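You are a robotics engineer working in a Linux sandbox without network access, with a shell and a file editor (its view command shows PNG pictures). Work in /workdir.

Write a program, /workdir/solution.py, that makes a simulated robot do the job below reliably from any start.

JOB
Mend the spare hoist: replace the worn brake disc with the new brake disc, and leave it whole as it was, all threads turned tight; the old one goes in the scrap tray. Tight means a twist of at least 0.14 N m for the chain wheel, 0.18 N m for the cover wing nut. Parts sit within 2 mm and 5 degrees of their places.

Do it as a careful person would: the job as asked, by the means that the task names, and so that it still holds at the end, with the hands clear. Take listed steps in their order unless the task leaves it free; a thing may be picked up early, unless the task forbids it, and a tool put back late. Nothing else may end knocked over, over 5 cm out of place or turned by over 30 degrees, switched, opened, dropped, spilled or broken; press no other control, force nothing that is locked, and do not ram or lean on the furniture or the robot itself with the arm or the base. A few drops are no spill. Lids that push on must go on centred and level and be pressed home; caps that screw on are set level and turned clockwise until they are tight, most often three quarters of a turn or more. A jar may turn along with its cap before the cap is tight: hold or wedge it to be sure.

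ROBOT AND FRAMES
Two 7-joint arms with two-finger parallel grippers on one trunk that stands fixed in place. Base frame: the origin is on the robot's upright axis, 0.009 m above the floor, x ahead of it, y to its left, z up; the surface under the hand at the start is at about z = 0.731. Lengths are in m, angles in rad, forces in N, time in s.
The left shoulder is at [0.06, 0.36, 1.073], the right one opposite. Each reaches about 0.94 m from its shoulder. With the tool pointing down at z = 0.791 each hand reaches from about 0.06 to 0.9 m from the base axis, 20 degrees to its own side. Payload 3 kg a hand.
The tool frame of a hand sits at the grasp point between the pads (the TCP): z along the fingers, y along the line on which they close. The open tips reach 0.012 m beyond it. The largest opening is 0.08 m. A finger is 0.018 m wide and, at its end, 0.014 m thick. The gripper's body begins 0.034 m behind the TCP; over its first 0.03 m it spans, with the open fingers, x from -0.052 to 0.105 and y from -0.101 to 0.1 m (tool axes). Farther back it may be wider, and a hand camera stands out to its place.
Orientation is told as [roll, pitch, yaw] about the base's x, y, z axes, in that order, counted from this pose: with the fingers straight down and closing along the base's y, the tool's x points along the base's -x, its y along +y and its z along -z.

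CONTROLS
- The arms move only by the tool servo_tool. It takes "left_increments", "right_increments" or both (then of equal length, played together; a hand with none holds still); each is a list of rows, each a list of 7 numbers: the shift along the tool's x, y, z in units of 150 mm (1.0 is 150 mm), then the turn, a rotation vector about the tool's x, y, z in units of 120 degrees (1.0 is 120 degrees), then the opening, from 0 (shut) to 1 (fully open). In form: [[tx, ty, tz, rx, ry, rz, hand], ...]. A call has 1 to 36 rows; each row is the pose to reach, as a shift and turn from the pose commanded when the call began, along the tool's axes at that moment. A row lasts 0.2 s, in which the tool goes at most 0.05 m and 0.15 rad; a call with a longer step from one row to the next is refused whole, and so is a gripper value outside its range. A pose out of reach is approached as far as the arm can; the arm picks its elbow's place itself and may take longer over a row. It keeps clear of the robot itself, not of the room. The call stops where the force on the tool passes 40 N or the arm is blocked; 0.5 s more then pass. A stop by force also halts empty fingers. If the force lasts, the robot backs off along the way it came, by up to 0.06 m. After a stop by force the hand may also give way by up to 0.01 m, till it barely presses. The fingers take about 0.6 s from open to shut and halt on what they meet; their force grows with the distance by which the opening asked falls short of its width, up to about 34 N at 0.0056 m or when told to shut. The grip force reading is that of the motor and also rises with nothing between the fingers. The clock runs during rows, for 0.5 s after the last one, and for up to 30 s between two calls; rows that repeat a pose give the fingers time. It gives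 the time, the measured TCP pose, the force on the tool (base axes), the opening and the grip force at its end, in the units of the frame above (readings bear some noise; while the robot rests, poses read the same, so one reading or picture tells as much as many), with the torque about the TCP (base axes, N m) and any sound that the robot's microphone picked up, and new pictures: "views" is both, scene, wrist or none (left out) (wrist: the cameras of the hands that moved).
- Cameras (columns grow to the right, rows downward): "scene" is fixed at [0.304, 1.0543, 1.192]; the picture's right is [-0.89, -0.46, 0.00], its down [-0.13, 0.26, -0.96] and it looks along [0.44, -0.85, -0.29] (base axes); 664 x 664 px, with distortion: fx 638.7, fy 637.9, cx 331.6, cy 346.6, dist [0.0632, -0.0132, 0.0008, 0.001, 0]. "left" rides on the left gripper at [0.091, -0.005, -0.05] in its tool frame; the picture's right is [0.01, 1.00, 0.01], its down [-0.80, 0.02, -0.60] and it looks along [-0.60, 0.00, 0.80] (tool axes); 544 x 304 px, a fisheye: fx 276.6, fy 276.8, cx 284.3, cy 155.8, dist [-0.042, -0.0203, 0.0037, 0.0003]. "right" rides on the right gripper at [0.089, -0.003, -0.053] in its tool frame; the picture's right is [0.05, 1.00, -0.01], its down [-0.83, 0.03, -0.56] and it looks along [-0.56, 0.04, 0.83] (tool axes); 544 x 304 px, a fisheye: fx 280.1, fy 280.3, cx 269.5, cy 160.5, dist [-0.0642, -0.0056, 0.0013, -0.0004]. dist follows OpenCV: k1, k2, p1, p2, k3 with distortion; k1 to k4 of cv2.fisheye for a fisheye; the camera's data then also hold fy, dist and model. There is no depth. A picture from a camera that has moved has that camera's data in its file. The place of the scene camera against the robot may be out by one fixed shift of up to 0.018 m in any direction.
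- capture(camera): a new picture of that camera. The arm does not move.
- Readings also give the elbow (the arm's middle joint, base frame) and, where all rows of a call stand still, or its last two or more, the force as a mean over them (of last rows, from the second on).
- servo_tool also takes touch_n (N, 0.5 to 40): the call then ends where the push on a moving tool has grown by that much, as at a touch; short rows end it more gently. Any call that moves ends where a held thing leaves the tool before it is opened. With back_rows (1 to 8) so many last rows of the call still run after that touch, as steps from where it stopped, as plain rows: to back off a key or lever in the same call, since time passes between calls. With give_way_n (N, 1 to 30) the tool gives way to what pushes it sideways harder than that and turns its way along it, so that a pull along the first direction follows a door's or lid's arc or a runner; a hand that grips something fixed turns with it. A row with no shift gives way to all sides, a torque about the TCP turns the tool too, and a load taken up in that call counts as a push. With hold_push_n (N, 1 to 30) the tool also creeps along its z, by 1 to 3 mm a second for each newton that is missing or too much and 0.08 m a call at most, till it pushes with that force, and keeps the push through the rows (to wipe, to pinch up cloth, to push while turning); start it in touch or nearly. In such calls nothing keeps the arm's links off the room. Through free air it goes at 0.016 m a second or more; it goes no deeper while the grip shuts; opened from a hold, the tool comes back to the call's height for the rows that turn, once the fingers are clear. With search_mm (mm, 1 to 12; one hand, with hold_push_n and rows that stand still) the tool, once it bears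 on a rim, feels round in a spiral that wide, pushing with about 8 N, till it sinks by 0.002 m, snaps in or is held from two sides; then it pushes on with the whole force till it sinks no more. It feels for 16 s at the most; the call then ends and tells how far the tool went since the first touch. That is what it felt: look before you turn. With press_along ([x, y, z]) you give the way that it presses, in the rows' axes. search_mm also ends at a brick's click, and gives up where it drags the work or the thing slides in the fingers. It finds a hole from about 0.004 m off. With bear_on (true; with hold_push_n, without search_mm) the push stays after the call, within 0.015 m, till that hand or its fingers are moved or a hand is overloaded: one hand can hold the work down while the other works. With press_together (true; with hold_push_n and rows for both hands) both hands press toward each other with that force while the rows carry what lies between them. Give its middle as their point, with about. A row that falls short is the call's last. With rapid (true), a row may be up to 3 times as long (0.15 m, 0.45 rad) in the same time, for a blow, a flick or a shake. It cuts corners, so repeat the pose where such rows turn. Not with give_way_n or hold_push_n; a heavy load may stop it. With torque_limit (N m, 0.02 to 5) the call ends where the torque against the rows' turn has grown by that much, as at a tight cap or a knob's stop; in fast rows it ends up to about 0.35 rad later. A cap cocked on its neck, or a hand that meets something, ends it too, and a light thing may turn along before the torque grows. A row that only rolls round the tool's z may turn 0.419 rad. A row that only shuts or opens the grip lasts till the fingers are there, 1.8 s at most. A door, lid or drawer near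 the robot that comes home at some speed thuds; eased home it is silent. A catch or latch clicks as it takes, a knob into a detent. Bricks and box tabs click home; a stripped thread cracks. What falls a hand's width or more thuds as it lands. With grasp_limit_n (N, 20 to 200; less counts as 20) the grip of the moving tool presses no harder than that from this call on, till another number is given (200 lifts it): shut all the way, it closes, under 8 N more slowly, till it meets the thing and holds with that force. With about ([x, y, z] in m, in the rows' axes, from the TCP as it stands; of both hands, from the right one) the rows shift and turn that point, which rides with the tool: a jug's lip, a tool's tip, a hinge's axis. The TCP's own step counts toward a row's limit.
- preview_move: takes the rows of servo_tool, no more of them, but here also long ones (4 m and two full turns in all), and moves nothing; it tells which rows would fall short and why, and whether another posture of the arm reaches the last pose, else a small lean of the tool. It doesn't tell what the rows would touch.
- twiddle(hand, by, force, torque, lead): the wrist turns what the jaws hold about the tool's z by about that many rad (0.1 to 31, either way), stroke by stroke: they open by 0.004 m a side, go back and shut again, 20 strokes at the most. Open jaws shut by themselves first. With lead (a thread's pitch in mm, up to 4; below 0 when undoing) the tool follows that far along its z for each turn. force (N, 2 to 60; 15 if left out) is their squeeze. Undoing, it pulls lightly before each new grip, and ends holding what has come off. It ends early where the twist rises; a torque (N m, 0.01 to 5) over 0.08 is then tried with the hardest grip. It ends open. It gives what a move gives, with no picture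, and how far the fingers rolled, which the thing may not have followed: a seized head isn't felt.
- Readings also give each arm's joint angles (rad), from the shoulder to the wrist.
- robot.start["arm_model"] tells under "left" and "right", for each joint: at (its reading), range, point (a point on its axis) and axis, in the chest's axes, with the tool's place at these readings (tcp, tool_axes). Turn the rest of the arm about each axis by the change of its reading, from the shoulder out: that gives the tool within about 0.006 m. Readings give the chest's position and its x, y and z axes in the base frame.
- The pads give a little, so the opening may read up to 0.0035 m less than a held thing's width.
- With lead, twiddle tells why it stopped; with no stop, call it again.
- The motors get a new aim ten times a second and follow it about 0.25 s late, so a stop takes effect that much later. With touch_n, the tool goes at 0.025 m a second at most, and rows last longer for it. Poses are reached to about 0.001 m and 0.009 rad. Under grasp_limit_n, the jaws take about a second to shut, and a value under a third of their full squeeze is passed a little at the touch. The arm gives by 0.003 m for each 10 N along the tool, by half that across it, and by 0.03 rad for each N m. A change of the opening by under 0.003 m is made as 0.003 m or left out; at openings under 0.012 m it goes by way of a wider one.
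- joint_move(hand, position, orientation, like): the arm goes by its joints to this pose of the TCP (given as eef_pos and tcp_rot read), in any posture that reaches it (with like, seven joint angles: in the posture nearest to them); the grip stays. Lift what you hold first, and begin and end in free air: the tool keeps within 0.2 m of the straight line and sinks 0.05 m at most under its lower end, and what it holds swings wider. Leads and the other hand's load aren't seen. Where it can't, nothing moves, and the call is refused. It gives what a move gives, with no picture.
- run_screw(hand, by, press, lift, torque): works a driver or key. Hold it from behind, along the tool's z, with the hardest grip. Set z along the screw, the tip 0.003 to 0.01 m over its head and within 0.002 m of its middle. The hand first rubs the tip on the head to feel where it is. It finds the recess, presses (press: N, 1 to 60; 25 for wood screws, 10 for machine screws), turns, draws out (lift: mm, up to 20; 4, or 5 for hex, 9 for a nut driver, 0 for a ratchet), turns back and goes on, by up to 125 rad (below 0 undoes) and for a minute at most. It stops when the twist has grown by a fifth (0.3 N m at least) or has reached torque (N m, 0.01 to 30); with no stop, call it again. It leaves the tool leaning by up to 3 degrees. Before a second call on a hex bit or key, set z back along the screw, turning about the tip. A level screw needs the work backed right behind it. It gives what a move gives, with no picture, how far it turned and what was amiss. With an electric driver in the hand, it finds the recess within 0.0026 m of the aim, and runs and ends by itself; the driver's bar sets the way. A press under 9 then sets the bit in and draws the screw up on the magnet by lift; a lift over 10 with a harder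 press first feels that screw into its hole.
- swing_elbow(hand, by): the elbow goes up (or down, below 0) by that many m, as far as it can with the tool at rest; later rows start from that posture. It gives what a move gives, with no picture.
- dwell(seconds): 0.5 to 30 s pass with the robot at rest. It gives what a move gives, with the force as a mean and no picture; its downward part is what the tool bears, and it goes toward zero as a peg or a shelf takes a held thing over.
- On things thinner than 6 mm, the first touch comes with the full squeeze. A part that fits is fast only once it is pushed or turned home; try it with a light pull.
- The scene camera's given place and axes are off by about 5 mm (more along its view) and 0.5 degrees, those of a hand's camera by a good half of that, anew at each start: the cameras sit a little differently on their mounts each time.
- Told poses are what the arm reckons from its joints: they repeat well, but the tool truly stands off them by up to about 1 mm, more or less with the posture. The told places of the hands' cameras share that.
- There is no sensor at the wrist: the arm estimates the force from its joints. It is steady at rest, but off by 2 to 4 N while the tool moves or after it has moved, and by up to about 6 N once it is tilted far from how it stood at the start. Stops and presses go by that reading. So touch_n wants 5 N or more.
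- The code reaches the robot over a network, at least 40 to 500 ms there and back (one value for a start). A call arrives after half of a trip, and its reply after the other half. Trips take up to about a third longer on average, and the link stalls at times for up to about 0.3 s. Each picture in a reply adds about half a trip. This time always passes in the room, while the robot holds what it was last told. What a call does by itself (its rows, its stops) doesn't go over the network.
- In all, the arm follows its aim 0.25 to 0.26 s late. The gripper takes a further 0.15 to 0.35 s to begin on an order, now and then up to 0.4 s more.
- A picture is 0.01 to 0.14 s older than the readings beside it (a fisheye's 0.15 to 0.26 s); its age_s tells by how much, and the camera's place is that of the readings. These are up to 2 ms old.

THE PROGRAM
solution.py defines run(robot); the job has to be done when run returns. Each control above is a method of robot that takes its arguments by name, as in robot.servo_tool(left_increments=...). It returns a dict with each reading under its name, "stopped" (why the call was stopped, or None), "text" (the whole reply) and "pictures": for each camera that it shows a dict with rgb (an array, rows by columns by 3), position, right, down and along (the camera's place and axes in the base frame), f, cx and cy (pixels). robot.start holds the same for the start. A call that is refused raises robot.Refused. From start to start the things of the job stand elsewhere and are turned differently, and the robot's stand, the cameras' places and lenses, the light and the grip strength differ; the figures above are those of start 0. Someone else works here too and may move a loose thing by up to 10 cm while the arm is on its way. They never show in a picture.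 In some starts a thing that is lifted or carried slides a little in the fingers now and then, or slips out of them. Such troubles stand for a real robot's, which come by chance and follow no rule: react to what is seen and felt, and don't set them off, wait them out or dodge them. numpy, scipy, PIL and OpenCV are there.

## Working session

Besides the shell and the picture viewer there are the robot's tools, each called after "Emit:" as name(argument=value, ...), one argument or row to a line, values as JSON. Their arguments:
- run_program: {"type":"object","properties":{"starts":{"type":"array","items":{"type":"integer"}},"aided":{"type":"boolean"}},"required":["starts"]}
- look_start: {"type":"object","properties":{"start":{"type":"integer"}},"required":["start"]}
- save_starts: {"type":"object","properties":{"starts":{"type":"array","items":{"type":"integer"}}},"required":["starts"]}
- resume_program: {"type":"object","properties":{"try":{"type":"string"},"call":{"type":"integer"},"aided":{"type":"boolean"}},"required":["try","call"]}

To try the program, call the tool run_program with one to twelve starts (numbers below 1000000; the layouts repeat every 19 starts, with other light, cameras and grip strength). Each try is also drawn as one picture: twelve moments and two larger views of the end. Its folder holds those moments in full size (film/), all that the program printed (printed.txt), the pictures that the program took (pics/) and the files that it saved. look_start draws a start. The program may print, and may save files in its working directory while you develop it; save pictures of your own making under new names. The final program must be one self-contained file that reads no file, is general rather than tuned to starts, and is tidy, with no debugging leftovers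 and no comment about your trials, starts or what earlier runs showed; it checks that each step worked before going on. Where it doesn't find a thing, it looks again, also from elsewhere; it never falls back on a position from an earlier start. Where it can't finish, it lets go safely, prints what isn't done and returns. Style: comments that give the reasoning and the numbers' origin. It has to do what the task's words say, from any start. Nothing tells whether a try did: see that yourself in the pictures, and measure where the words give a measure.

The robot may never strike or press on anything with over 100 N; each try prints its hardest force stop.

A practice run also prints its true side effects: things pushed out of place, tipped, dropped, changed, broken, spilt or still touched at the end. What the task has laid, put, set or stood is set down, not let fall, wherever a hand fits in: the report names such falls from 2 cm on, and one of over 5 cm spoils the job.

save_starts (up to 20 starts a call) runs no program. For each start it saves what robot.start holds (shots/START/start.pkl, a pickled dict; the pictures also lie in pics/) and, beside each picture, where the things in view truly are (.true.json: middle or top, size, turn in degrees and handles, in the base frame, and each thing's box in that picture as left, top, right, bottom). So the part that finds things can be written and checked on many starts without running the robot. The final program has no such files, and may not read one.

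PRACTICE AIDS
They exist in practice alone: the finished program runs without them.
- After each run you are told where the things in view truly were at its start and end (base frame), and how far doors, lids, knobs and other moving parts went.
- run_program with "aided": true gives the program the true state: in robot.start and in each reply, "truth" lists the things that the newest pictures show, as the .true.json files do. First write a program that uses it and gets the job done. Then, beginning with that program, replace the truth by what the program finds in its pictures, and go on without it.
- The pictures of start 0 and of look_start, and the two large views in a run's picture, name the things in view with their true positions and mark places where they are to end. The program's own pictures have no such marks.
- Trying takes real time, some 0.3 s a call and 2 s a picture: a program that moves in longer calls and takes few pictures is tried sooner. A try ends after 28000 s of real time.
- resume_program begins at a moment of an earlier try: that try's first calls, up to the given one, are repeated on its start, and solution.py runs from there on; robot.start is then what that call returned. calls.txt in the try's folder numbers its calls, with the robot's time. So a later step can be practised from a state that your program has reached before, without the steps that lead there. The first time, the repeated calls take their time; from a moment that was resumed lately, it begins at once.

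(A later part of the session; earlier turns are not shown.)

```bash
cd /workdir && cat src/f_job.py
```

```text
# --------------------------------------------------------------------------
# The job
# --------------------------------------------------------------------------

LONGEST_THREAD = 0.024  # Four turns of the wheel, which has under three.
SEATED = 0.002  # The job's tolerance.


class Job(Bench):
    """The steps of the repair."""

    # ---- Taking and leaving parts

    @staticmethod
    def shut(part):
        """Grip a part, or go on gripping it, and check its width; the pads give by a millimetre or two."""
        arm = part.arm
        for _ in range(2):  # The gripper may begin late.
            arm.then(opening=0).play(grasp_limit_n=part.kind.squeeze)
            if abs(arm.width - part.width) < 0.0025:
                break
        else:
            raise Trouble("the fingers did not close on it squarely")
        if part.hold is None:
            part.hold = arm.aim[3] - part.yaw

    @staticmethod
    def let_go(part):
        """Open the fingers, noting how the part is turned; its arm."""
        arm = part.arm
        if part.hold is not None:
            part.yaw, part.left_at, part.hold = arm.aim[3] - part.hold, arm.aim[3], None
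        least = arm.aim[5] or arm.width + 0.006  # Shut fingers may have caught it where it is wider.
        return arm.open_to(np.clip(least, part.opening, WIDE_OPEN))

    def feel_top(self, part, foot, yaw):
        """Come down on a part with the fingertips; how much higher it stands than with its foot at `foot`."""
        arm, kind = part.arm, part.kind
        top = part.tcp(foot + (kind.height - kind.tips) * self.scale * UP, yaw, kind.lean)
        doubt = 0 if part.on_axis else REST  # A loose disc may be on its rest or off it.
        self.travel(arm, top + (0.012 + doubt) * UP, yaw, kind.lean, kind.feel * self.scale)
        return arm.touch(top[2] - 0.005 - doubt) - top[2]

    @staticmethod
    def comes_up(part):
        """Pull lightly at the held part; if it stays where it is, ease off again."""
        arm, height, before = part.arm, part.arm.aim[2], part.arm.position[2]
        arm.then(z=height + part.kind.pull, rest=2).play()
        if arm.position[2] - before > 0.002:
            return True
        arm.then(z=height, rest=1)
        return False

    def straddle_disc(self, disc, at, yaw):
        """A disc is so thin that the fingers go by its felt top, to just above what it lies on."""
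        arm, rise = disc.arm, self.feel_top(disc, disc.place, yaw)
        if disc.on_axis and disc.place[2] + rise < disc.seat[2] - 0.004:  # That was the bare ratchet.
            disc.place = np.r_[self.dome[:2] - [0.12, 0], self.table]
            raise Trouble("it is not on the shaft")
        if not disc.on_axis and not -0.003 < rise < 0.006:  # Then it was not seen in its true place either.
            disc.place = disc.place + rise * UP
            raise Trouble("it lies at another height than it seemed to")
        arm.then(z=arm.aim[2] + 0.003).open_to(disc.opening)
        arm.then(at + (max(rise, -0.001) + 0.0003) * UP, step=0.0012, rest=2).play()

    def fetch(self, part):
        """Move a part from close beside the hoist to its spot. The hand leans back as far as its camera allows."""
        arm, lean = part.arm, -0.38
        facing = nearest(self.stud_yaw, np.arctan2(*(self.dome - part.place)[1::-1]), np.pi / 2)
        yaw = self.clear_yaw(arm, part.tcp(part.place, facing, lean), lean, facing)  # Square to the base plate.
        at = part.tcp(part.place, yaw, lean) + 0.003 * UP
        self.travel(arm, at + 0.03 * UP, yaw, lean, min(part.opening + 0.016, WIDE_OPEN))
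        arm.then(at, step=0.0012).play(touch_n=8)
        part.hold = yaw - part.yaw
        arm.then(opening=0, rest=5).play(grasp_limit_n=part.kind.squeeze)
        if arm.empty:
            raise Trouble("the fingers missed it")
        self.set_down(part, part.spot, lean)
        self.locate(part)

    def stand_up(self, nut):
        """Take a fallen nut by its wing tips, lean the hand over its hub, and let it tip onto its foot."""
        arm = nut.arm
        self.travel(arm, nut.place + (TIP + 0.03) * UP, self.grip_yaw(nut), opening=0.05)
        arm.touch(nut.place[2] + TIP - 0.005)
        nut.hold = nut.pose.across
        arm.then(opening=0, rest=5).then(z=arm.aim[2] + 0.02, step=0.003, rest=5).go(grasp_limit_n=NUT.squeeze)
        if arm.empty:
            raise Trouble("the fingers missed its wings")
        # From 39 degrees it rights itself. The wrist goes to the side, away from the hoist, and stays off the table.
        yaw, lean = arm.bearing(nut.spot) - arm.sign * np.pi / 2, np.radians(min(nut.pose.tilt - 39, 85))
        at = nut.spot + (0.005 - (HAND @ attitude(yaw, lean)[2]).min()) * UP
        self.travel(arm, at + 0.035 * UP, yaw, lean)
        arm.then(at, step=0.0012, rest=2).play(touch_n=6)
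        nut.place, nut.pose = nut.spot, NUT
        self.let_go(nut)
        self.limber_up(arm)
        self.locate(nut)
        if nut.pose is not NUT:
            raise Trouble("it fell over again")

    def take_up(self, part):
        """Take a part from wherever it is and lift it above the hoist."""
        arm, kind = part.arm, part.kind
        self.limber_up(arm)
        if not part.on_axis or (part.setbacks and not kind.lean):  # On the dark ratchet a disc is felt, not seen.
            self.locate(part)
        if part.setbacks and self.off_plate(part.place) < part.opening / 2 + 0.03:
            self.fetch(part)
        if part.pose is not kind:
            self.stand_up(part)
        yaw = self.grip_yaw(part)
        at = part.tcp(part.place, yaw, kind.lean)
        if kind.lean:
            self.straddle_disc(part, at, yaw)
        else:
            self.travel(arm, at + 0.03 * UP, yaw, opening=part.opening + (0 if part.on_axis else 0.011))
            arm.then(at).creep()
        if kind is NUT and not part.on_axis:
            part.hold = 0  # Fingers that stand askew turn the wings into line, or catch their tips and can move it so.
        self.shut(part)
        if kind.pitch and part.on_axis:
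            self.unscrew(part)
        arm.then(z=min(arm.aim[2] + 0.05, self.travel_height), step=0.005).then(z=self.travel_height).go()
        self.shut(part)

    def set_down(self, part, place, lean):
        """Lower the held part until it stands at `place`, and leave it there."""
        arm = part.arm
        wish = self.leaning_yaw(arm, place) if lean else arm.aim[3]
        yaw = self.clear_yaw(arm, part.tcp(place, wish, lean), lean, wish)
        at = part.tcp(place, yaw, lean)
        self.travel(arm, at + 0.025 * UP, yaw, lean)
        arm.touch(at[2] - 0.015)
        part.place = place
        self.let_go(part).then(z=arm.aim[2] + 0.05, step=0.015).go()

    def put_aside(self, part):
        """Take a part off the hoist, stand it on the table, and see that it is there."""
        self.take_up(part)
        self.set_down(part, part.spot, 0)
        self.locate(part)

    def scrap(self, disc):
        """Take the worn disc off, lay it in the tray, and see that it is there."""
        self.take_up(disc)
        self.locate_tray(disc.arm)
        self.set_down(disc, self.tray, np.radians(22))  # Leaning more, the hand would bear on the tray's rim.
        view = self.locate_tray(disc.arm)
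        if match([view], disc.kind, self.scale, grid_about(self.tray, 0.035, 0.001))[0] < disc.kind.merit:
            raise Trouble("it is not to be seen in the tray")

    # ---- Threads

    def grip_anew(self, part, yaw):
        """Let go, roll the hand to `yaw` above the part, and take it again."""
        at = part.tcp(np.r_[part.seat[:2], max(part.place[2], part.seat[2])], yaw, 0)
        arm = self.let_go(part).then(at + part.kind.hop * UP, rest=1)
        arm.then(yaw=yaw, turn=0.4, rest=1).then(at, step=0.012).go()
        self.shut(part)

    @staticmethod
    def turn_to(part, yaw, turn=0.4, **options):
        """Turn a part on its thread, following its rise or fall; False if the turn was stopped."""
        arm, first = part.arm, part.arm.aim[3]
        lead = part.kind.pitch / (2 * np.pi) * UP
        foot = np.maximum(part.place + lead * (yaw - first), part.seat)
        done = arm.then(z=part.tcp(foot, yaw, 0)[2], yaw=yaw, turn=turn, rest=1).play(**options)
        part.place = part.place + lead * (arm.aim[3] - first)
        return done

    def unscrew(self, part):
        """Undo the held part by half turns until it lifts, noting how long its thread is."""
        arm = part.arm
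        while part.place[2] - part.seat[2] < LONGEST_THREAD:
            self.turn_to(part, arm.middle_yaw + np.pi / 2)
            if self.comes_up(part):
                part.entry = part.entry or part.place[2] - part.seat[2]
                return
            self.grip_anew(part, arm.aim[3] - np.pi)
        raise Trouble("it does not come off")

    def start_thread(self, part):
        """Set the held part on its thread and give it half a turn under a light push."""
        arm = part.arm
        self.slip_on(part, arm.middle_yaw + np.pi / 2)
        # If the part sits off the TCP, half a turn carries the TCP to the other side of the axis.
        opposite, height = 2 * part.seat - arm.position, arm.position[2] - part.kind.pitch / 2
        arm.then(z=arm.aim[2] - 0.002).then(opposite, z=height - 0.002, yaw=arm.middle_yaw - np.pi / 2).play()
        arm.then(z=max(height, arm.position[2]), rest=1).play()
        part.place = part.place - part.kind.pitch / 2 * UP
        if self.comes_up(part):
            raise Trouble("its thread did not catch")

    def twists_tight(self, part):
        """Turn on a little and let go; whether that was against enough twist. If not, take hold again.

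        Each move leaves another bias of up to 0.3 N m in the reading, so the
        twist is taken as the reading's drop when only the fingers open.
        """
        arm = part.arm
        self.turn_to(part, arm.aim[3] - 1.5 * part.kind.notch, 0.02)
        if arm.twist() - self.let_go(part).twist() >= part.kind.tight:
            return True
        self.shut(part)
        return False

    def screw_on(self, part):
        """Put the wheel or a nut on its thread, turn it by half turns until it is tight, and feel its seat."""
        arm, kind = part.arm, part.kind
        self.take_up(part)
        self.start_thread(part)
        last = arm.middle_yaw - np.pi / 2
        while part.place[2] > part.seat[2] - 0.005:
            if arm.aim[3] < last + 0.3:
                self.grip_anew(part, arm.aim[3] + np.pi)
            # The last turn is slow: a hand that is stopped at speed overshoots, slips, and drags the part back.
            far = part.place[2] > part.seat[2] + kind.pitch + 0.001
            turn, limit = (0.4, 0.5) if far else (kind.notch, kind.tight - 0.05)
            if not self.turn_to(part, last, turn, torque_limit=limit) and self.twists_tight(part):
                return self.check_seat(part, nearest(part.yaw + np.pi / 2, arm.middle_yaw, np.pi))
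        raise Trouble("it does not get tight")

    # ---- Seats

    @staticmethod
    def find_hole(arm, height):
        """If a part has stopped with the TCP above this height, feel round till it sinks; whether it is down."""
        for _ in range(2):
            if arm.position[2] > height + 0.0015:
                arm.then(rest=2).play(search_mm=5, hold_push_n=8, press_along=(-arm.aim_axes[2]).tolist())
                arm.trim(1.0)
        return arm.position[2] < height + 0.005  # It may sit that much lower in the fingers.

    @staticmethod
    def find_studs(arm, height):
        """The same for the cover. It may have turned in the grip, and then stands on the studs, 0.016 m too high."""
        for yaw in arm.aim[3] + 0.02 * np.outer(range(1, 7), (1, -1)).ravel():
            if arm.position[2] > height + 0.01:
                arm.then(z=arm.position[2] + 0.005).then(yaw=yaw).go()
                arm.touch(height - 0.008)
        return arm.position[2] < height + 0.01

    def slip_on(self, part, yaw):
        """Lower the held part over its shaft or studs."""
        arm, lean = part.arm, part.kind.lean
        part.place = part.seat + part.entry * UP
        rest = part.tcp(part.place, yaw, lean)
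        self.travel(arm, rest + (arm.dome[2] + 0.008 - part.place[2]) * UP, yaw, lean)
        arm.then(rest[:2]).go()
        arm.touch(rest[2] - 0.008)
        if not (self.find_studs if part.kind is COVER else self.find_hole)(arm, rest[2]):
            arm.then(z=self.travel_height, step=0.005).go()
            raise Trouble("it does not go on")

    def check_seat(self, part, yaw):
        """Feel whether a part's top is as low as it should be."""
        part.place = part.seat + self.feel_top(part, part.seat, yaw) * UP
        part.arm.then(z=self.travel_height, step=0.015).go()
        if part.place[2] > part.seat[2] + SEATED:
            raise Trouble("it is not down on its seat")

    def lay_on(self, part):
        """Put the new disc or the cover on its seat, the cover the same way round as it was."""
        arm = part.arm
        self.take_up(part)
        part.place = part.seat
        yaw = self.grip_yaw(part) if part.kind.lean else nearest(self.stud_yaw + part.hold, arm.middle_yaw)
        self.slip_on(part, yaw)
        self.let_go(part).then(z=arm.aim[2] + 0.025, step=0.01).go()
        self.check_seat(part, yaw)

    def press_on(self, cap):
        """Set the cap on the shaft and press it home with the fingertips; a push fit takes up to 25 N."""
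        arm = cap.arm
        self.take_up(cap)
        cap.entry = 0.0013  # The last of its way is the push fit.
        self.slip_on(cap, arm.middle_yaw)
        self.let_go(cap).then(z=arm.aim[2] + 0.025, step=0.01).go()
        if self.feel_top(cap, cap.seat, arm.middle_yaw) < 0.004:  # Any higher, it is cocked, and is not forced.
            for _ in range(8):
                arm.then(z=arm.aim[2] - 0.003, rest=2).play()
                if arm.force[2] > 30 or "snap" in arm.reply["text"]:
                    break
        arm.then(z=arm.position[2] + 0.012).go()
        self.check_seat(cap, arm.middle_yaw)

    # ---- The whole

    def free_hand(self, part):
        """After trouble: stand a loose part on the table, let go of a fast one, and lift the hand."""
        arm = part.arm
        if part.hold is not None and self.comes_up(part):
            arm.then(rest=5).play()  # Fingers that have lost their hold take a while to meet.
            if not arm.empty:
                arm.then(z=max(arm.aim[2], self.travel_height), step=0.01).go()
                return self.set_down(part, part.spot, part.kind.lean)
            stayed = apart(arm.position, part.place) < 0.02
            part.place = np.r_[arm.position[:2], part.place[2] if stayed else self.table]
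        self.let_go(part).then(z=max(arm.aim[2], self.travel_height), step=0.015).play()

    def carry_out(self, step, part):
        """Do a step, beginning anew from wherever the part is if it fails."""
        for attempt in range(len(VEERS)):
            part.setbacks = attempt
            try:
                if attempt:
                    self.free_hand(part)
                return step(part)
            except Trouble as trouble:
                print(f"Trouble with the {part.kind.name}: {trouble}.")
        self.free_hand(part)
        raise Trouble(f"every try with the {part.kind.name} failed")

    def steps(self):
        """What is to be done, and to which part, in order."""
        *nuts, cover, cap, wheel, worn, new = self.parts
        return [*((self.put_aside, part) for part in (*nuts, cover, cap, wheel)),
                (self.scrap, worn), (self.lay_on, new), (self.screw_on, wheel), (self.press_on, cap),
                (self.lay_on, cover), *((self.screw_on, nut) for nut in nuts)]


def run(robot):
    """Do the repair, or as much of it as can be done, and leave the hands clear."""
    job, steps = Job(robot), []
    try:
        job.survey()
        steps = job.steps()
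        while steps:
            job.carry_out(*steps[0])
            del steps[0]
        print("The hoist is mended.")
    except Trouble as trouble:
        undone = [f"{step.__name__.replace('_', ' ')} the {part.kind.name}" for step, part in steps]
        print(f"Stopped: {trouble}. Not done: {', '.join(undone) or 'the whole job'}.")
    for arm in job.arms:
        try:
            job.retire(arm)
        except Trouble as trouble:
            print(f"The {arm.side} hand is not clear: {trouble}.")
```

```bash
cd /workdir && cat src/e_bench.py
```

```text
# --------------------------------------------------------------------------
# The bench: moving about and finding things
# --------------------------------------------------------------------------

# Points on the hand, in the tool's axes: its wide body, the plug and the camera on its sides, the wrist.
HAND = np.array([(x, y, z) for x in (-0.03, 0.03) for y in np.linspace(-0.1, 0.1, 11) for z in (-0.034, -0.1)]
                + [(x, y, -0.05) for x in (-0.052, 0.105) for y in (-0.025, 0.025)]
                + [(x, y, z) for x, y in circle(0.045, sides=12) for z in np.linspace(-0.22, -0.1, 7)])
# The hoist from above as circles (x along the studs, y, radius): its body, its two posts, its hook.
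FOOTPRINT = np.array([(0, 0, 0.06), (STUD, 0, 0.015), (-STUD, 0, 0.015), (0, 0.095, 0.03)])
BASE_PLATE = np.array([0.097, 0.078, 0.012])  # One of its upper corners, from the hoist's foot.
# Poses over the dome (x, y, z, yaw, lean; mirrored for the right arm). Seeing the cover
# from all round tells an error in the camera's mount apart from the cover's own place.
SURVEY = [(-0.02, 0, 0.13, 0, 0), (0, 0, 0.07, 1.3, 0), (0, 0.06, 0.06, 0, 0), (0, -0.06, 0.06, 0, 0),
          (0, 0, 0.07, -1.57, 0), (0, 0, 0.05, -3.14, 0.2), (-0.04, 0, 0.06, -3.14, 0.57)]
LOOKOUTS = (0.58, 0.2), (0.64, 0.3), (0.62, 0.14), (0.5, 0.3)  # For the left hand; mirrored for the right.
# Where to look for what is missing, from where it was last.
VANTAGES = np.array([(0, 0, 0), (-0.1, 0, 0), (0, 0.13, 0), (0, -0.13, 0), (0.13, 0.13, 0), (0.13, -0.13, 0)])
VEERS = (0, 0, 0.8, -0.8, 1.6, -1.6) * 2  # Further tries come from other sides, in case something is in the way.
TOLD_TABLE = 0.731  # Good to a centimetre.
HEADROOM = 0.06  # With the TCP this far over the dome, any held part clears the hoist.


class Part:
    """One part: its kind, the arm that handles it, its seat, and where its foot is now."""

    def __init__(self, kind, arm, scale, yaw=0.0, aside=np.zeros(3)):
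        self.kind, self.arm, self.scale = kind, arm, scale
        self.seat = arm.dome + scale * (aside + kind.seat * UP)
        self.place, self.yaw = self.seat.copy(), yaw
        self.pose = kind  # Or one of its fallen ones.
        self.width = kind.width * scale
        self.opening = self.width + kind.play
        self.spot = None  # Where it waits on the table.
        self.entry = 0.0  # How far above its seat its thread or fit takes hold.
        self.hold = None  # While it is held: the hand's yaw against its own.
        self.left_at = arm.middle_yaw  # The hand's yaw when it last let go.
        self.setbacks = 0  # How often the present step has failed.

    @property
    def on_axis(self):
        return apart(self.place, self.seat) < 0.004

    @property
    def axis(self):
        """The places where it may be on its shaft or stud."""
        return self.seat + np.outer(np.arange(0, 0.02, 0.001), UP)

    @property
    def poses(self):
        """The ways in which it may lie. It does not fall over unless something has gone wrong."""
        return (self.kind, *self.kind.fallen) if self.setbacks else (self.kind,)

    def tcp(self, foot, yaw, lean):
        """Where the TCP is when it holds the part with its foot at `foot`."""
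        if lean > 0:
            return foot - attitude(yaw, lean) @ PINCH
        return foot + self.kind.tips * self.scale * UP - TIP * attitude(yaw, lean)[:, 2]


class Bench:
    """The arms, and what is known of the things before them."""

    def __init__(self, robot):
        self.arms = Arm(robot, "left"), Arm(robot, "right")
        self.busy = set(self.arms)
        self.travel_height = 1.05
        self.scale, self.stud_yaw = 1.0, 0.0
        self.table = self.dome = self.tray = None
        self.parts = []

    # ---- Moving about

    def nearer_arm(self, place):
        return min(self.arms, key=lambda arm: apart(place, arm.shoulder))

    def reachable(self, places):
        """Those places that a hand gets to. The parts pictured on the upright leaflet seem to lie beyond them."""
        places = np.reshape(places, (-1, 3))
        out = np.min([apart(places, arm.shoulder) for arm in self.arms], 0)
        return places[(0.25 < out) & (out < REACH + 0.1)]

    def retire(self, arm):
        """Take an arm back to its own side."""
        arm.then(z=max(arm.aim[2], self.travel_height)).then([0.38, 0.48 * arm.sign, 1.1], yaw=0, lean=0).go()
        self.busy.discard(arm)

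    def travel(self, arm, at, yaw, lean=0.0, opening=None):
        """Go up, across above the hoist, and gently down to `at`; or straight there if it is hardly aside."""
        for other in self.busy - {arm}:
            self.retire(other)
        self.busy.add(arm)
        if apart(arm.aim, at) + 0.1 * np.abs(arm.aim[3:5] - [yaw, lean]).sum() > 0.015:
            arm.then(z=max(arm.aim[2], self.travel_height))
            arm.then(at, z=max(at[2], self.travel_height), yaw=yaw, lean=lean, opening=opening).go()
        arm.then(at, yaw=yaw, lean=lean, opening=opening).creep()

    def limber_up(self, arm):
        """Give an arm a fresh posture.

        As it works, its first and third joints wind up against each other. With the hand 0.555 m
        ahead of the shoulder the upper arm stands upright, so they unwind without swinging the tool.
        """
        try:
            self.travel(arm, np.r_[arm.shoulder + [0.555, 0], 1.1], 0)
        finally:
            if arm.position[2] > 1.05:  # In free air, even if it is too twisted to get all the way.
                arm.unwind()

    def gap(self, at, yaw, lean):
        """How far a hand stays off the hoist."""
        points = (at - self.dome + HAND @ attitude(yaw, lean).T) @ about_z(self.stud_yaw) / self.scale
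        return np.maximum((apart(points[:, None], FOOTPRINT) - FOOTPRINT[:, 2]).min(1), points[:, 2] + 0.015).min()

    def clear_yaw(self, arm, at, lean, wish, period=ROUND):
        """A yaw that keeps the hand off the hoist and within reach: if it can, `wish` or whole periods from it."""
        def cost(yaw):
            short = apart(at, arm.within_reach(at, yaw, lean))
            askew, away = (abs(nearest(yaw, wish, whole) - wish) for whole in (period, 2 * np.pi))
            return 1000 * (max(0.015 - self.gap(at, yaw, lean), 0) + short) + 8 * askew + away

        # The last joint turns 2.86 rad either way from 45 degrees inward of the arm's own direction.
        middle = arm.bearing(at) - arm.sign * np.pi / 4
        yaws = wish + ROUND * np.arange(-64, 65)
        return min(yaws[abs(yaws - middle) < 2.86], key=cost)

    @staticmethod
    def leaning_yaw(arm, place):
        """A leaning hand leans toward the robot, but 30 degrees off: in line with the forearm the wrist would lock."""
        return arm.bearing(place) - arm.sign * np.radians(150)

    def grip_yaw(self, part):
        """The hand's yaw for taking a part."""
        arm, kind = part.arm, part.pose
        if part.on_axis and kind.lean:  # The hand has room only between the studs.
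            return nearest(self.stud_yaw + np.pi / 2, -np.pi * arm.sign, np.pi)
        if part.on_axis:
            return nearest(part.yaw + kind.across, arm.middle_yaw, kind.period)
        easiest = self.leaning_yaw(arm, part.place) if kind.lean else part.left_at
        wish = nearest(part.yaw + kind.across, easiest + VEERS[part.setbacks], kind.period)
        return self.clear_yaw(arm, part.tcp(part.place, wish, kind.lean), kind.lean, wish, kind.period)

    def off_plate(self, places):
        """How far places lie off the hoist's base plate."""
        from_foot = (places - np.r_[self.dome[:2], self.table]) @ about_z(self.stud_yaw)
        return (abs(from_foot) - self.scale * BASE_PLATE).max(-1)

    def allot_spots(self, parts, taken):
        """Give each part a place on the bare table between the hoist and the robot, well apart from all else."""
        # From 0.19 m on the hand clears the hoist at any yaw; up to 0.29 m is well inside the table's edge.
        offsets = np.mgrid[-0.29:-0.185:0.01, -0.3:0.305:0.01].reshape(2, -1).T
        spots = self.dome[:2] + offsets
        for part in parts:
            crowding = np.maximum(apart(spots, part.arm.shoulder) + 0.1 - REACH, 0)  # It may get moved by 0.1 m.
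            for place, room in taken:
                crowding += np.maximum(max(part.kind.room, room) - apart(spots, place), 0)
            part.spot = np.r_[spots[np.argmin(20 * crowding + np.linalg.norm(offsets, axis=1))], self.table]
            taken = taken + [(part.spot, part.kind.room)]

    # ---- Finding things

    def overview(self, x, y):
        """Find the hoist, the tray and the new disc roughly, with both hands high up; the disc's place."""
        self.busy, views = set(self.arms), []
        for arm in sorted(self.arms, key=lambda arm: abs(arm.aim[1])):
            arm.then([x, y * arm.sign, 1.12], yaw=0, lean=0.22, opening=0).go()  # Shut fingers hide least.
            views.append(arm.look())
        foot = TOLD_TABLE - TABLE + COVER.seat
        places = [grid_about([0.68, 0, foot + rise], 0.3, 0.003) for rise in np.arange(-0.02, 0.035, 0.01)]
        merit, place, yaw = match(views, COVER, 1.0, places)
        if merit < COVER.merit / 2:  # From this far off, edges are faint; a close look follows.
            raise Trouble("the hoist is not to be seen")
        self.dome, self.stud_yaw = place + COVER.height * UP, nearest(yaw, -np.pi / 2, np.pi)
        self.table, self.travel_height = self.dome[2] + TABLE, self.dome[2] + HEADROOM
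        trays = [(apart(tray, view.eye), tray) for view in views for tray in self.trays_in(view, self.dome, 0.55)]
        if not trays:
            raise Trouble("the scrap tray is not to be seen")
        self.tray = min(trays, key=lambda found: found[0])[1]
        places = [grid_about([0.68, 0, self.table + REST + rise], 0.5, 0.003) for rise in (-0.01, 0.01)]
        merit, disc, _ = max((match([view], NEW_DISC, 1.0, self.reachable(places)) for view in views), key=MERIT)
        if merit < NEW_DISC.merit / 2:
            raise Trouble("the new disc is not to be seen")
        return disc

    def view_hoist(self, arm):
        """Pictures of the hoist from all round."""
        views = []
        for x, y, z, yaw, lean in SURVEY:
            at = arm.within_reach(self.dome + [x, y, z], yaw * arm.sign, lean)
            self.travel(arm, at, yaw * arm.sign, lean, WIDE_OPEN)
            views.append(arm.look())
        return views

    def feel_dome(self, arm):
        """All heights count from the dome's top, so it is felt at three spots."""
        self.travel(arm, self.dome + (TIP + 0.03) * UP, arm.middle_yaw, opening=0)
        heights = []
        for aside in circle(0.004, sides=3):
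            arm.then(self.dome[:2] + aside).go()
            heights.append(arm.touch(self.dome[2] + TIP - 0.02))
            arm.then(z=heights[-1] + 0.012)
        self.dome[2] = np.median(heights) - TIP
        self.travel_height = self.dome[2] + HEADROOM
        arm.then(z=self.travel_height).go()

    def measure_hoist(self, arm, views):
        """Find the cover in one arm's views, and with it that arm's camera mount; the cover's yaw and scale."""
        def best_state(scale, mount, places, yaws):
            merit, place, yaw = match([view.remount(mount) for view in views], COVER, scale, places, yaws)
            return np.r_[merit, place, yaw, scale, mount]

        def refine(state):
            for _ in range(3):
                state[2] = self.dome[2] + state[4] * COVER.seat
                state = fit(views, COVER, state, [0.01, 0.01, 0.0005, 0.1, 0.04] + [0.003] * 3 + [0.006] * 3)
            return best_state(state[4], state[5:], state[:3], [state[3]])

        shifts = np.linspace(-0.008, 0.008, 5)  # A camera sits about 3 mm off its told place, at worst thrice that.
        guesses = [best_state(scale, np.r_[right, down, np.zeros(4)],
                              grid_about(self.dome + scale * COVER.seat * UP, 0.02, 0.002), [self.stud_yaw])
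                   for scale, right, down in product((0.92, 0.96, 1.0, 1.04, 1.08), shifts, shifts)]
        for guess in sorted(guesses, key=MERIT, reverse=True)[:5]:
            merit, x, y, _, yaw, scale, *mount = refine(guess[1:])
            if merit > 0.33:  # The cover's own edges give about 0.5, wrong ones half of that at most.
                arm.dome, arm.mount = np.r_[x, y, self.dome[2]], np.array(mount)
                return yaw, scale
        raise Trouble("the hoist's cover is not to be made out")

    def find_nut(self, side, views):
        """The wing nut on one stud, with the way its wings point and how far it sits short of tight."""
        stud = side * STUD * about_z(self.stud_yaw)[:, 0]
        nut = Part(NUT, self.nearer_arm(self.dome + stud), self.scale, aside=stud)
        merit, place, yaw = match(views[nut.arm], NUT, self.scale, [nut.seat + 0.001 * k * UP for k in range(5)])
        if merit < 0.12:  # Little will do, as nothing else can be at that place.
            raise Trouble("a wing nut is not to be seen on its stud")
        state = fit(views[nut.arm], NUT, np.r_[place, yaw, self.scale], [0.001, 0.001, 0.002, 0.2, 0])
        nut.seat[:2], nut.place, nut.yaw = state[:2], state[:3], state[3]
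        return nut

    def list_parts(self, disc):
        """Measure the hoist and list its parts in the order in which they come off, then the new disc."""
        main = self.nearer_arm(self.dome)
        views = {arm: self.view_hoist(arm) for arm in sorted(self.arms, key=lambda arm: arm is main)}
        self.feel_dome(main)
        self.stud_yaw, self.scale = np.mean([self.measure_hoist(arm, views[arm]) for arm in self.arms], 0)
        self.dome, self.table = main.dome, self.dome[2] + TABLE * self.scale
        nuts = [self.find_nut(side, views) for side in (-1, 1)]
        cover, cap, wheel = (Part(kind, main, self.scale, self.stud_yaw) for kind in (COVER, CAP, WHEEL))
        worn = Part(WORN_DISC, self.nearer_arm(self.tray), self.scale)
        new = Part(NEW_DISC, self.nearer_arm(disc), self.scale)
        new.place = np.r_[disc[:2], self.table + REST]
        self.locate(new)
        self.parts = [*nuts, cover, cap, wheel, worn, new]
        self.allot_spots([wheel, cap, *nuts, cover, new, worn], [(new.place, 0.17), (self.tray, 0.17)])

    def survey(self):
        """Find everything, beginning anew from another lookout if something is missing."""
        for lookout in LOOKOUTS:
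            try:
                return self.list_parts(self.overview(*lookout))
            except Trouble as trouble:
                print(f"Looking again, as {trouble}.")
            for arm in self.arms:
                self.retire(arm)
        raise Trouble("the things for the job were not all found")

    def trays_in(self, view, about, span):
        """The middles of the red rectangles of a tray's size in a view; seen aslant, its walls add to that."""
        step = 0.002
        grid = grid_about(np.r_[about[:2], self.table + TRAY_RIM], span, step)
        red = view.tinted(grid, REDDISH)
        # The hoist and its cover are much the same colour.
        for top in [self.dome] + [part.place + COVER.height * UP for part in self.parts if part.kind is COVER]:
            red &= ~Prism(circle(0.085, sides=12), TABLE, 0).hides(grid - top, view.eye - top)
        trays = []
        for outline in cv2.findContours(red.astype(np.uint8), cv2.RETR_EXTERNAL, cv2.CHAIN_APPROX_SIMPLE)[0]:
            middle, sides, _ = cv2.minAreaRect(outline)
            if (np.abs(step * np.sort(sides) - [0.116, 0.141]).max() < 0.028
                    and cv2.contourArea(outline) > 0.78 * np.prod(sides)):  # Fuller than an ellipse.
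                trays.append(np.r_[grid[0, 0, :2] + step * np.array(middle), self.table + TRAY_FLOOR])
        return trays

    def locate_tray(self, arm):
        """See where the tray is now. The camera looks straight down, and ahead of what the hand holds."""
        yaw, lean = self.leaning_yaw(arm, self.tray), WORN_DISC.lean
        for shift in [VANTAGES[0], *VANTAGES[:4]]:  # Not those ahead, where the leaflet stands.
            at = np.r_[self.tray[:2], self.travel_height] + about_z(yaw) @ [0.07, 0, 0] + shift
            self.travel(arm, arm.within_reach(at, yaw, lean), yaw, lean)
            view = arm.look()
            for tray in self.trays_in(view, self.tray, 0.25):
                moved, self.tray = apart(tray, self.tray), tray
                if moved < 0.025:  # Else it was seen aslant, so look again from right above it.
                    return view
        raise Trouble("the scrap tray is not to be seen")

    def vacant(self, part, places):
        """Those places that hold nothing like a part: no screw of the base plate, nor the other nut or disc."""
        places = np.reshape(places, (-1, 3))
        places = places[self.off_plate(places) > 0.015]
        for other in self.parts:
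            if other is not part and other.kind.shape is part.kind.shape:
                places = places[apart(places, other.place) > 0.8 * part.width]
        return places

    def resting_places(self, part, about):
        """Where a lost part may have come to rest: round about, on its shaft or stud, or, a nut, on the cover."""
        around = self.reachable(grid_about(np.r_[about[:2], self.table], 0.16, 0.002))
        places = [around, part.axis]
        if abs(part.place[2] - self.table - REST) < 0.005:  # Its rest may have been moved along with it.
            places.append(around + REST * UP)
        if part.kind is NUT:
            flange = grid_about(np.r_[self.dome[:2], part.seat[2]], STUD, 0.002)
            places.append(flange[abs(apart(flange, self.dome) - 0.045) < 0.012])
        return self.vacant(part, np.vstack(places))

    def look_round(self, arm, about):
        """Three pictures from above. Fingers and shadows, which may pass for a nut in one, move between them."""
        # The hand stays clear of the robot's body, and this side of the hoist, as the tall leaflet stands behind it.
        middle, views = [np.clip(about[0], 0.35, self.dome[0]) - 0.03, about[1]], []
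        for aside in circle(0.05, sides=3):
            self.travel(arm, arm.within_reach(np.r_[middle + aside, self.travel_height], 0, 0.25), 0, 0.25, 0)
            views.append(arm.look())
        return views

    def likeliest(self, part, views, places):
        """The best match's merit, and a copy of the part that lies so."""
        guess = copy(part)
        matches = [(*match(views, pose, self.scale, places), pose) for pose in part.poses]
        merit, guess.place, guess.yaw, guess.pose = max(matches, key=MERIT)
        return merit, guess

    def guesses(self, part):
        """Copies of a part at the places where it may be: where it was left, then what is most like it from above."""
        yield copy(part)
        for about in part.place + VANTAGES:
            views, places = self.look_round(part.arm, about), self.resting_places(part, about)
            for _ in range(2):
                merit, guess = self.likeliest(part, views, places)
                places = places[apart(places, guess.place) > 0.03]
                if merit > part.kind.merit / 2.5:  # Worth a close look.
                    yield guess

    def look_closely(self, part, guess):
        """Whether a part is about where it is guessed to be; if so, note its place and yaw.

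        The first look is from the posture in which it will be taken. If that leaves a doubt, as the edge of the
        hand's shadow does, more come from either side; the more pictures, the less merit comes by chance.
        """
        arm, kind, views = part.arm, part.kind, []
        for veer, share in (0, 1), (0.6, 0.8), (-0.6, 0.7):
            wish = self.grip_yaw(guess) + veer
            at = guess.tcp(guess.place, wish, kind.lean) + 0.06 * UP
            if at[2] < self.dome[2]:  # Beside the hoist the hand keeps its distance.
                at += (at - self.dome) * (1 - UP) * max(0.14 / apart(at, self.dome) - 1, 0)
            yaw = self.clear_yaw(arm, at, kind.lean, wish)
            at = arm.within_reach(at, yaw, kind.lean)
            if self.gap(at, yaw, kind.lean) < 0.005:
                return False
            self.travel(arm, at, yaw, kind.lean, WIDE_OPEN)
            views.append(arm.look())
            places, free = (part.axis, UP) if guess.on_axis else (grid_about(guess.place, 0.025, 0.001), 1 - UP)
            merit, seen = self.likeliest(part, views, self.vacant(part, places))
            if merit < kind.merit / 2:
                return False
            if merit > share * seen.pose.merit:
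                # From one side alone, a fallen nut looks like one that stands.
                if apart(seen.place, guess.place) < 0.01 and (veer or len(part.poses) == 1):
                    state = fit(views, seen.pose, np.r_[seen.place, seen.yaw, self.scale], [*0.002 * free, 0.1, 0])
                    part.place, part.pose = state[:3], seen.pose
                    part.yaw = nearest(state[3], part.yaw, seen.pose.period)
                    return True
                guess = seen
        return False

    def locate(self, part):
        if not any(self.look_closely(part, guess) for guess in self.guesses(part)):
            raise Trouble(f"the {part.kind.name} is not to be seen")
```

```bash
cd /workdir && cat src/a_head.py src/c_kinds.py src/d_arm.py
```

```text
"""Replace the worn brake disc of the spare hoist.

As on the leaflet, the two wing nuts, the cover, the shaft cap and the chain
wheel come off and are stood on the table; the worn disc goes into the scrap
tray, the new one takes its seat, and the rest goes back in reverse order.

Things are found by matching their edges in the hand cameras' pictures. Every
grip is checked by its width, every seat by touch, every thread by its twist.
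A step that fails begins anew, from wherever its part is then found.

Lengths are in metres and angles in radians. The hand's sizes come from the
robot's description; the parts' are scaled to the size of the hoist at hand.
"""

from copy import copy
from dataclasses import dataclass, replace
from itertools import product
from operator import itemgetter

import cv2
import numpy as np
from scipy.optimize import least_squares
from scipy.spatial import ConvexHull
from scipy.spatial.transform import Rotation

UP = np.array([0.0, 0.0, 1.0])


class Trouble(Exception):
    """A step did not work."""


def about_z(angle):
    return Rotation.from_euler("z", angle).as_matrix()


def nearest(angle, target, period=2 * np.pi):
    """The angle, give or take whole periods, that lies closest to `target`."""
    return target + (angle - target + period / 2) % period - period / 2


def apart(a, b):
    """The distance between points as seen from above."""
    return np.linalg.norm(a[..., :2] - b[..., :2], axis=-1)


# --------------------------------------------------------------------------
# The hoist's parts
# --------------------------------------------------------------------------

ROUND = np.pi / 32  # A small step of yaw, which stands for the period of a round part.


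@dataclass
class Kind:
    """A part's build, in metres at scale 1, as measured on a hoist whose cover is 0.15 m long."""

    name: str
    shape: list  # Prisms, from the middle of its foot.
    height: float
    seat: float  # The foot's height in the whole hoist, counted from the top of the cover's dome.
    width: float  # Between the pads.
    tips: float = 0.0  # How high over the foot the fingertips end.
    play: float = 0.014  # How much wider the fingers open. Any more would rub the dome at the nuts.
    feel: float = 0.0  # The opening at which the fingertips come down on its top.
    lean: float = 0.0  # Of the hand that takes it.
    squeeze: float = 200  # The grip's limit in N; 200 is none.
    period: float = ROUND  # It looks the same after this turn.
    across: float = 0.0  # The hand's yaw against the part's.
    hue: tuple = ()  # Its colour, if that sets it apart.
    fallen: tuple = ()  # The other ways in which it can lie, each as a kind of its own.
    tilt: float = 0.0  # Of such a one, in degrees.
    merit: float = 0.28  # The least that counts as seen; bare table and shadows stay under 0.2.
    room: float = 0.09  # What it needs to itself on the table.
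    pitch: float = 0.0  # Of its thread.
    tight: float = 0.0  # In N m: well over the 0.14 and 0.18 asked for, as the measure may be 0.2 too high.
    notch: float = 0.0  # The turn that adds 0.12 N m once it is seated.
    pull: float = 0.0065  # The arm gives 3 mm for 10 N, so aiming this much higher is a pull of 20 N.
    hop: float = 0.004  # How far the open fingers rise to roll back over it.


# Weights on the logarithms of red, green and blue. Their sum is about 2 on things of that colour and 0 on the table.
REDDISH, GREEN, BLUE = (3.6, -3.6, 0), (-12, 14, -2), (-2, 0, 2)

STUD = 0.0635  # From the shaft to either stud.
TABLE = -0.161  # From the top of the dome.
REST = 0.016  # The height of the new disc's wooden rest.
TRAY_RIM, TRAY_FLOOR = 0.028, 0.004  # Above the table.


def wing_nut(tilt=0, roll=0, height=0.013):
    """A nut, rolled about its axis and then tilted (in degrees), with the point between its wing tips at `height`."""
    wing = np.array([(6, 1), (13, 6), (17.2, 13), (16.5, 17), (13, 18.8), (10, 17), (6, 9)]) / 1000  # Out, up.
    axes = Rotation.from_euler("zx", (roll, tilt), degrees=True).as_matrix()
    foot = height * UP - 0.013 * axes[:, 2]
    return [Prism(circle(0.008), 0, 0.01, axes, foot), Prism(circle(0.004), 0, 0.01, axes, foot),
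            *(Prism(wing * [side, 1], -0.0018, 0.0018, axes[:, [0, 2, 1]] * [1, 1, -1], foot) for side in (1, -1))]


# A nut is held by its hub, with the wings standing out between the fingers.
NUT = Kind("wing nut", wing_nut(),
           height=0.0188, seat=-0.0272, width=0.0154, tips=0.003, feel=0.016, period=np.pi, merit=0.22,
           pitch=0.00125, tight=0.55, notch=0.12, pull=0.0035, hop=0.02)
# After a fall it may lie on both wings and its hub's rim, on either wing and its hub's side, or on its head.
# With so many poses and yaws to choose from, more merit comes by chance.
NUT.fallen = tuple(replace(NUT, shape=wing_nut(*pose), tilt=pose[0], period=2 * np.pi, across=np.pi / 2, merit=0.37)
                   for pose in ((124, 0, 0.0055), (90, 23, 0.0085), (90, -23, 0.0085), (180, 0, 0.0058)))
# The dome's wall is thin enough for a pad to dig in, so it is held gently and where its top backs it.
COVER = Kind("cover",
             [Prism(np.vstack([circle(0.0525), circle(0.0115, STUD), circle(0.0115, -STUD)]), 0.0147, 0.0167),
              Prism(circle(0.0522), 0, 0.0157), Prism(circle(0.025), 0.0157, 0.0435)],
             height=0.0435, seat=-0.0435, width=0.049, tips=0.031, squeeze=20, period=np.pi, across=np.pi / 2,
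             hue=REDDISH, room=0.14)
CAP = Kind("shaft cap", [Prism(circle(0.0115), 0, 0.0145)],
           height=0.0145, seat=-0.0195, width=0.022, tips=0.002, hue=BLUE)
WHEEL = Kind("chain wheel",
             [Prism(circle(0.046), 0.0195, 0.0225), Prism(circle(0.046), 0.004, 0.007),
              Prism(circle(0.0187), 0.022, 0.0343), Prism(circle(0.007), 0.0342, 0.0343)],
             height=0.0343, seat=-0.054, width=0.036, tips=0.025, feel=0.022, room=0.11,
             pitch=0.006, tight=0.35, notch=0.04)
# The shaft stands higher over the disc than the fingers are long, so discs are
# taken with the hand leaning; then the lower corners of the pads do the pinching.
WORN_DISC = Kind("worn disc", [Prism(circle(0.027), 0, 0.006), Prism(circle(0.0128), 0.0059, 0.006)],
                 height=0.006, seat=-0.06, width=0.0527, play=0.007, feel=0.037, lean=np.radians(33), room=0.12)
NEW_DISC = replace(WORN_DISC, name="new disc", hue=GREEN)
PINCH = np.array([-0.009, 0.0, 0.0128])  # Midway between those corners, in the tool's axes.


# --------------------------------------------------------------------------
# The arms
# --------------------------------------------------------------------------

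DOWN = np.diag([-1.0, 1.0, -1.0])  # The tool's axes with the fingers straight down.
WIDE_OPEN = 0.08
ROW_UNITS = np.r_[[0.15] * 3, [np.radians(120)] * 3, WIDE_OPEN]  # What 1.0 means in a row of servo_tool.
TIP = 0.0128  # How far the shut fingertips reach beyond the TCP.
WRIST = 0.2  # How far the wrist lies behind the TCP.
REACH = 0.78  # How far from its shoulder, seen from above, the wrist gets with ease.


def attitude(yaw, lean):
    """The tool's axes, turned by `yaw` and leaning so that the camera's side rises."""
    return about_z(yaw) @ DOWN @ Rotation.from_euler("y", lean).as_matrix()


def to_wrist(yaw, lean):
    return -WRIST * attitude(yaw, lean)[:, 2]


class Arm:
    """One arm. A pose is [x, y, z, yaw, lean, opening], with the yaw not wrapped.

    Rows count from the commanded pose, which the robot does not tell, and the
    measured one is up to 0.5 mm off it by friction. So the commanded pose is
    kept here by reckoning (`aim`) and only drawn toward the readings.
    """

    def __init__(self, robot, side):
        self.robot, self.side = robot, side
        self.sign = 1 if side == "left" else -1
        self.shoulder = np.array([0.06, 0.36 * self.sign])
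        self.middle_yaw = -1.2 * self.sign  # Over the hoist, the last joint is then in the middle of its range.
        self.read(robot.start)
        self.reckon_anew()
        self.plan = []
        self.mount = np.zeros(6)  # How its camera sits off the told pose.
        self.dome = None  # The top of the hoist by its own reckoning, which is a millimetre off the other's.

    def read(self, reply):
        self.reply = reply
        self.position, turn, self.force, self.torque, self.width = (
            np.array(reply[f"{self.side}_{name}"])
            for name in ("eef_pos", "tcp_rot", "force", "ft_torque", "grip_width"))
        self.axes = Rotation.from_euler("xyz", turn).as_matrix() @ DOWN

    def reckon_anew(self):
        """Take the measured pose for the commanded one."""
        closing, fingers = self.axes[:, 1], self.axes[:, 2]
        yaw = nearest(np.arctan2(-closing[0], closing[1]), self.middle_yaw)
        lean = np.arctan2(self.axes[2, 0], -fingers[2])
        self.aim, self.aim_axes = np.r_[self.position, yaw, lean, np.clip(self.width, 0, WIDE_OPEN)], self.axes

    @property
    def yaw(self):
        return nearest(np.arctan2(-self.axes[0, 1], self.axes[1, 1]), self.aim[3])

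    @property
    def empty(self):
        """Whether the fingers, told to shut, have met."""
        return self.width < 0.0015

    def bearing(self, at):
        """The direction from the shoulder to a place."""
        return np.arctan2(*(at[:2] - self.shoulder)[::-1])

    def within_reach(self, at, yaw, lean):
        """This place of the TCP, drawn toward the shoulder if need be."""
        out = (at + to_wrist(yaw, lean))[:2] - self.shoulder
        return at - np.r_[out, 0] * max(0, 1 - REACH / np.linalg.norm(out))

    def then(self, at=None, z=None, yaw=None, lean=None, opening=None, step=0.04, turn=0.14, rest=0):
        """Add a leg to the plan, in rows of at most `step` and `turn`, and `rest` still rows.

        The defaults keep under a row's limits of 0.05 m and 0.15 rad. It is the
        wrist that goes straight, so all of a leg is within reach if its ends are.
        """
        start = self.plan[-1] if self.plan else self.aim
        goal = start.copy()
        if at is not None:
            goal[:len(at)] = at
        for index, value in enumerate((z, yaw, lean, opening), 2):
            if value is not None:
                goal[index] = value
        change = goal - start
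        swing = WRIST * abs(change[3]) * max(start[4], goal[4])
        rows = int(np.ceil(max((np.linalg.norm(change[:3]) + swing) / step, np.hypot(*change[3:5]) / turn, 1)))
        for share in np.minimum(np.arange(1, rows + rest + 1) / rows, 1):
            pose = np.r_[start[:5] + share * change[:5], goal[5]]
            pose[:3] += (1 - share) * to_wrist(*start[3:5]) + share * to_wrist(*goal[3:5]) - to_wrist(*pose[3:5])
            self.plan.append(pose)
        return self

    def play(self, **options):
        """Carry out the plan; False if it was stopped."""
        plan, self.plan = np.array(self.plan), []
        while len(plan):
            lead_in = self.lead_in()
            poses, plan = np.split(plan, [36 - len(lead_in)])  # A call takes 36 rows.
            try:
                self.read(self.robot.servo_tool(**{f"{self.side}_increments": lead_in + self.rows(poses)}, **options))
            except self.robot.Refused as refusal:
                raise Trouble(f"a move was refused: {refusal}") from refusal
            if self.reply["stopped"]:
                self.take_stop(poses)
                return False
            self.aim, self.aim_axes = poses[-1].copy(), attitude(*poses[-1, 3:5])
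        return True

    def rows(self, poses):
        """The poses as rows of servo_tool."""
        rows, turn = [], np.zeros(3)
        for pose in poses:
            last, turn = turn, Rotation.from_matrix(self.aim_axes.T @ attitude(*pose[3:5])).as_rotvec()
            if turn @ last < -1:  # Past half a turn the rotation vector flips; carry it on instead.
                turn *= 1 - 2 * np.pi / np.linalg.norm(turn)
            shift = self.aim_axes.T @ (pose - self.aim)[:3]
            rows.append((np.r_[shift, turn, pose[5]] / ROW_UNITS).tolist())
        return rows

    def lead_in(self):
        """Rows that square the tool up first, if a stop or a pose out of reach has left it over 0.01 rad askew."""
        row = self.rows([self.aim])[0]
        count = int(np.linalg.norm((row * ROW_UNITS)[3:6]) / 0.1 + 0.9)
        return np.linspace([0] * 6 + row[6:], row, count + 1)[1:].tolist()

    def take_stop(self, poses):
        """After a stop the robot aims at where the tool got to: on the rows' line after a touch, else as measured."""
        moving = np.ptp(np.vstack([self.aim, poses])[:, :4], axis=0) > 1e-5
        misses = [np.linalg.norm(pose[:3] - self.position) + 0.1 * np.linalg.norm(attitude(*pose[3:5]) - self.axes)
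                  for pose in poses]
        self.aim = poses[np.argmin(misses)].copy()
        self.aim[:4] = np.where(moving, np.r_[self.position, self.yaw], self.aim[:4])
        self.aim_axes = attitude(*self.aim[3:5])
        if "row's line" not in self.reply["stopped"]:
            self.trim(1.0)
        if "left the tool" in self.reply["stopped"]:
            raise Trouble(f"it slipped out of the {self.side} hand")

    def trim(self, share):
        """Draw the reckoned aim toward the measured pose."""
        self.aim[:3] += share * (self.position - self.aim[:3])
        miss = Rotation.from_matrix(self.aim_axes.T @ self.axes).as_rotvec()
        self.aim_axes = self.aim_axes @ Rotation.from_rotvec(share * miss).as_matrix()

    def go(self, **options):
        """Carry out a plan that ends in free air, and see that the tool gets there about as closely as it can."""
        goal = self.plan[-1]
        for _ in range(4):
            if not self.then(goal, rest=1).play(**options):
                raise Trouble(f"the {self.side} hand met something on its way")
            arrived = (np.linalg.norm(self.position - goal[:3]) < 0.0015
                       and np.abs(self.axes - attitude(*goal[3:5])).max() < 0.02)
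            self.trim(0.4 if arrived else 0.9)
            if arrived:
                return
        raise Trouble(f"the {self.side} hand cannot reach {goal[:3].round(3)}")

    def creep(self):
        """Like `go`, but slowly, and stopped by a touch of twice the force estimate's worst error."""
        self.go(touch_n=12)

    def touch(self, lowest):
        """Feel downward; the TCP's height at the touch.

        The force estimate is noisy, so a stop only counts once it repeats.
        """
        last = np.inf
        while not self.then(z=lowest - 0.004, step=0.0012).play(touch_n=5.5):  # The arm gives 4 mm for that force.
            if last - self.position[2] < 0.0007:
                return self.position[2]
            last = self.position[2]
        raise Trouble(f"the {self.side} hand felt nothing beneath it")

    def open_to(self, opening):
        """Set the fingers and wait for them: the gripper may begin most of a second late."""
        for _ in range(3):
            self.then(opening=opening).play()
            if abs(self.width - opening) < 0.003:
                break
        return self

    def twist(self):
        """The mean reading of the twist against a clockwise turn; it jitters while the fingers hold something fast."""
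        return np.mean([self.robot.dwell(seconds=0.5)[f"{self.side}_ft_torque"][2] for _ in range(4)])

    def unwind(self):
        """Go by the joints to the posture in which the three that twist the arm stand at zero."""
        try:
            self.read(self.robot.joint_move(hand=self.side, position=[0.45, 0.36 * self.sign, 1.15],
                                            orientation=[0, 0, 0], like=[0, -0.53, 0, 2.39, 0, 1.28, 0]))
        except self.robot.Refused as refusal:
            print(f"The {self.side} arm keeps its posture: {refusal}")
        self.reckon_anew()

    def look(self):
        self.then(rest=3).play()  # The picture is up to 0.26 s older than the pose that comes with it.
        return View(self.robot.capture(camera=self.side)["pictures"][self.side], self.mount)
```

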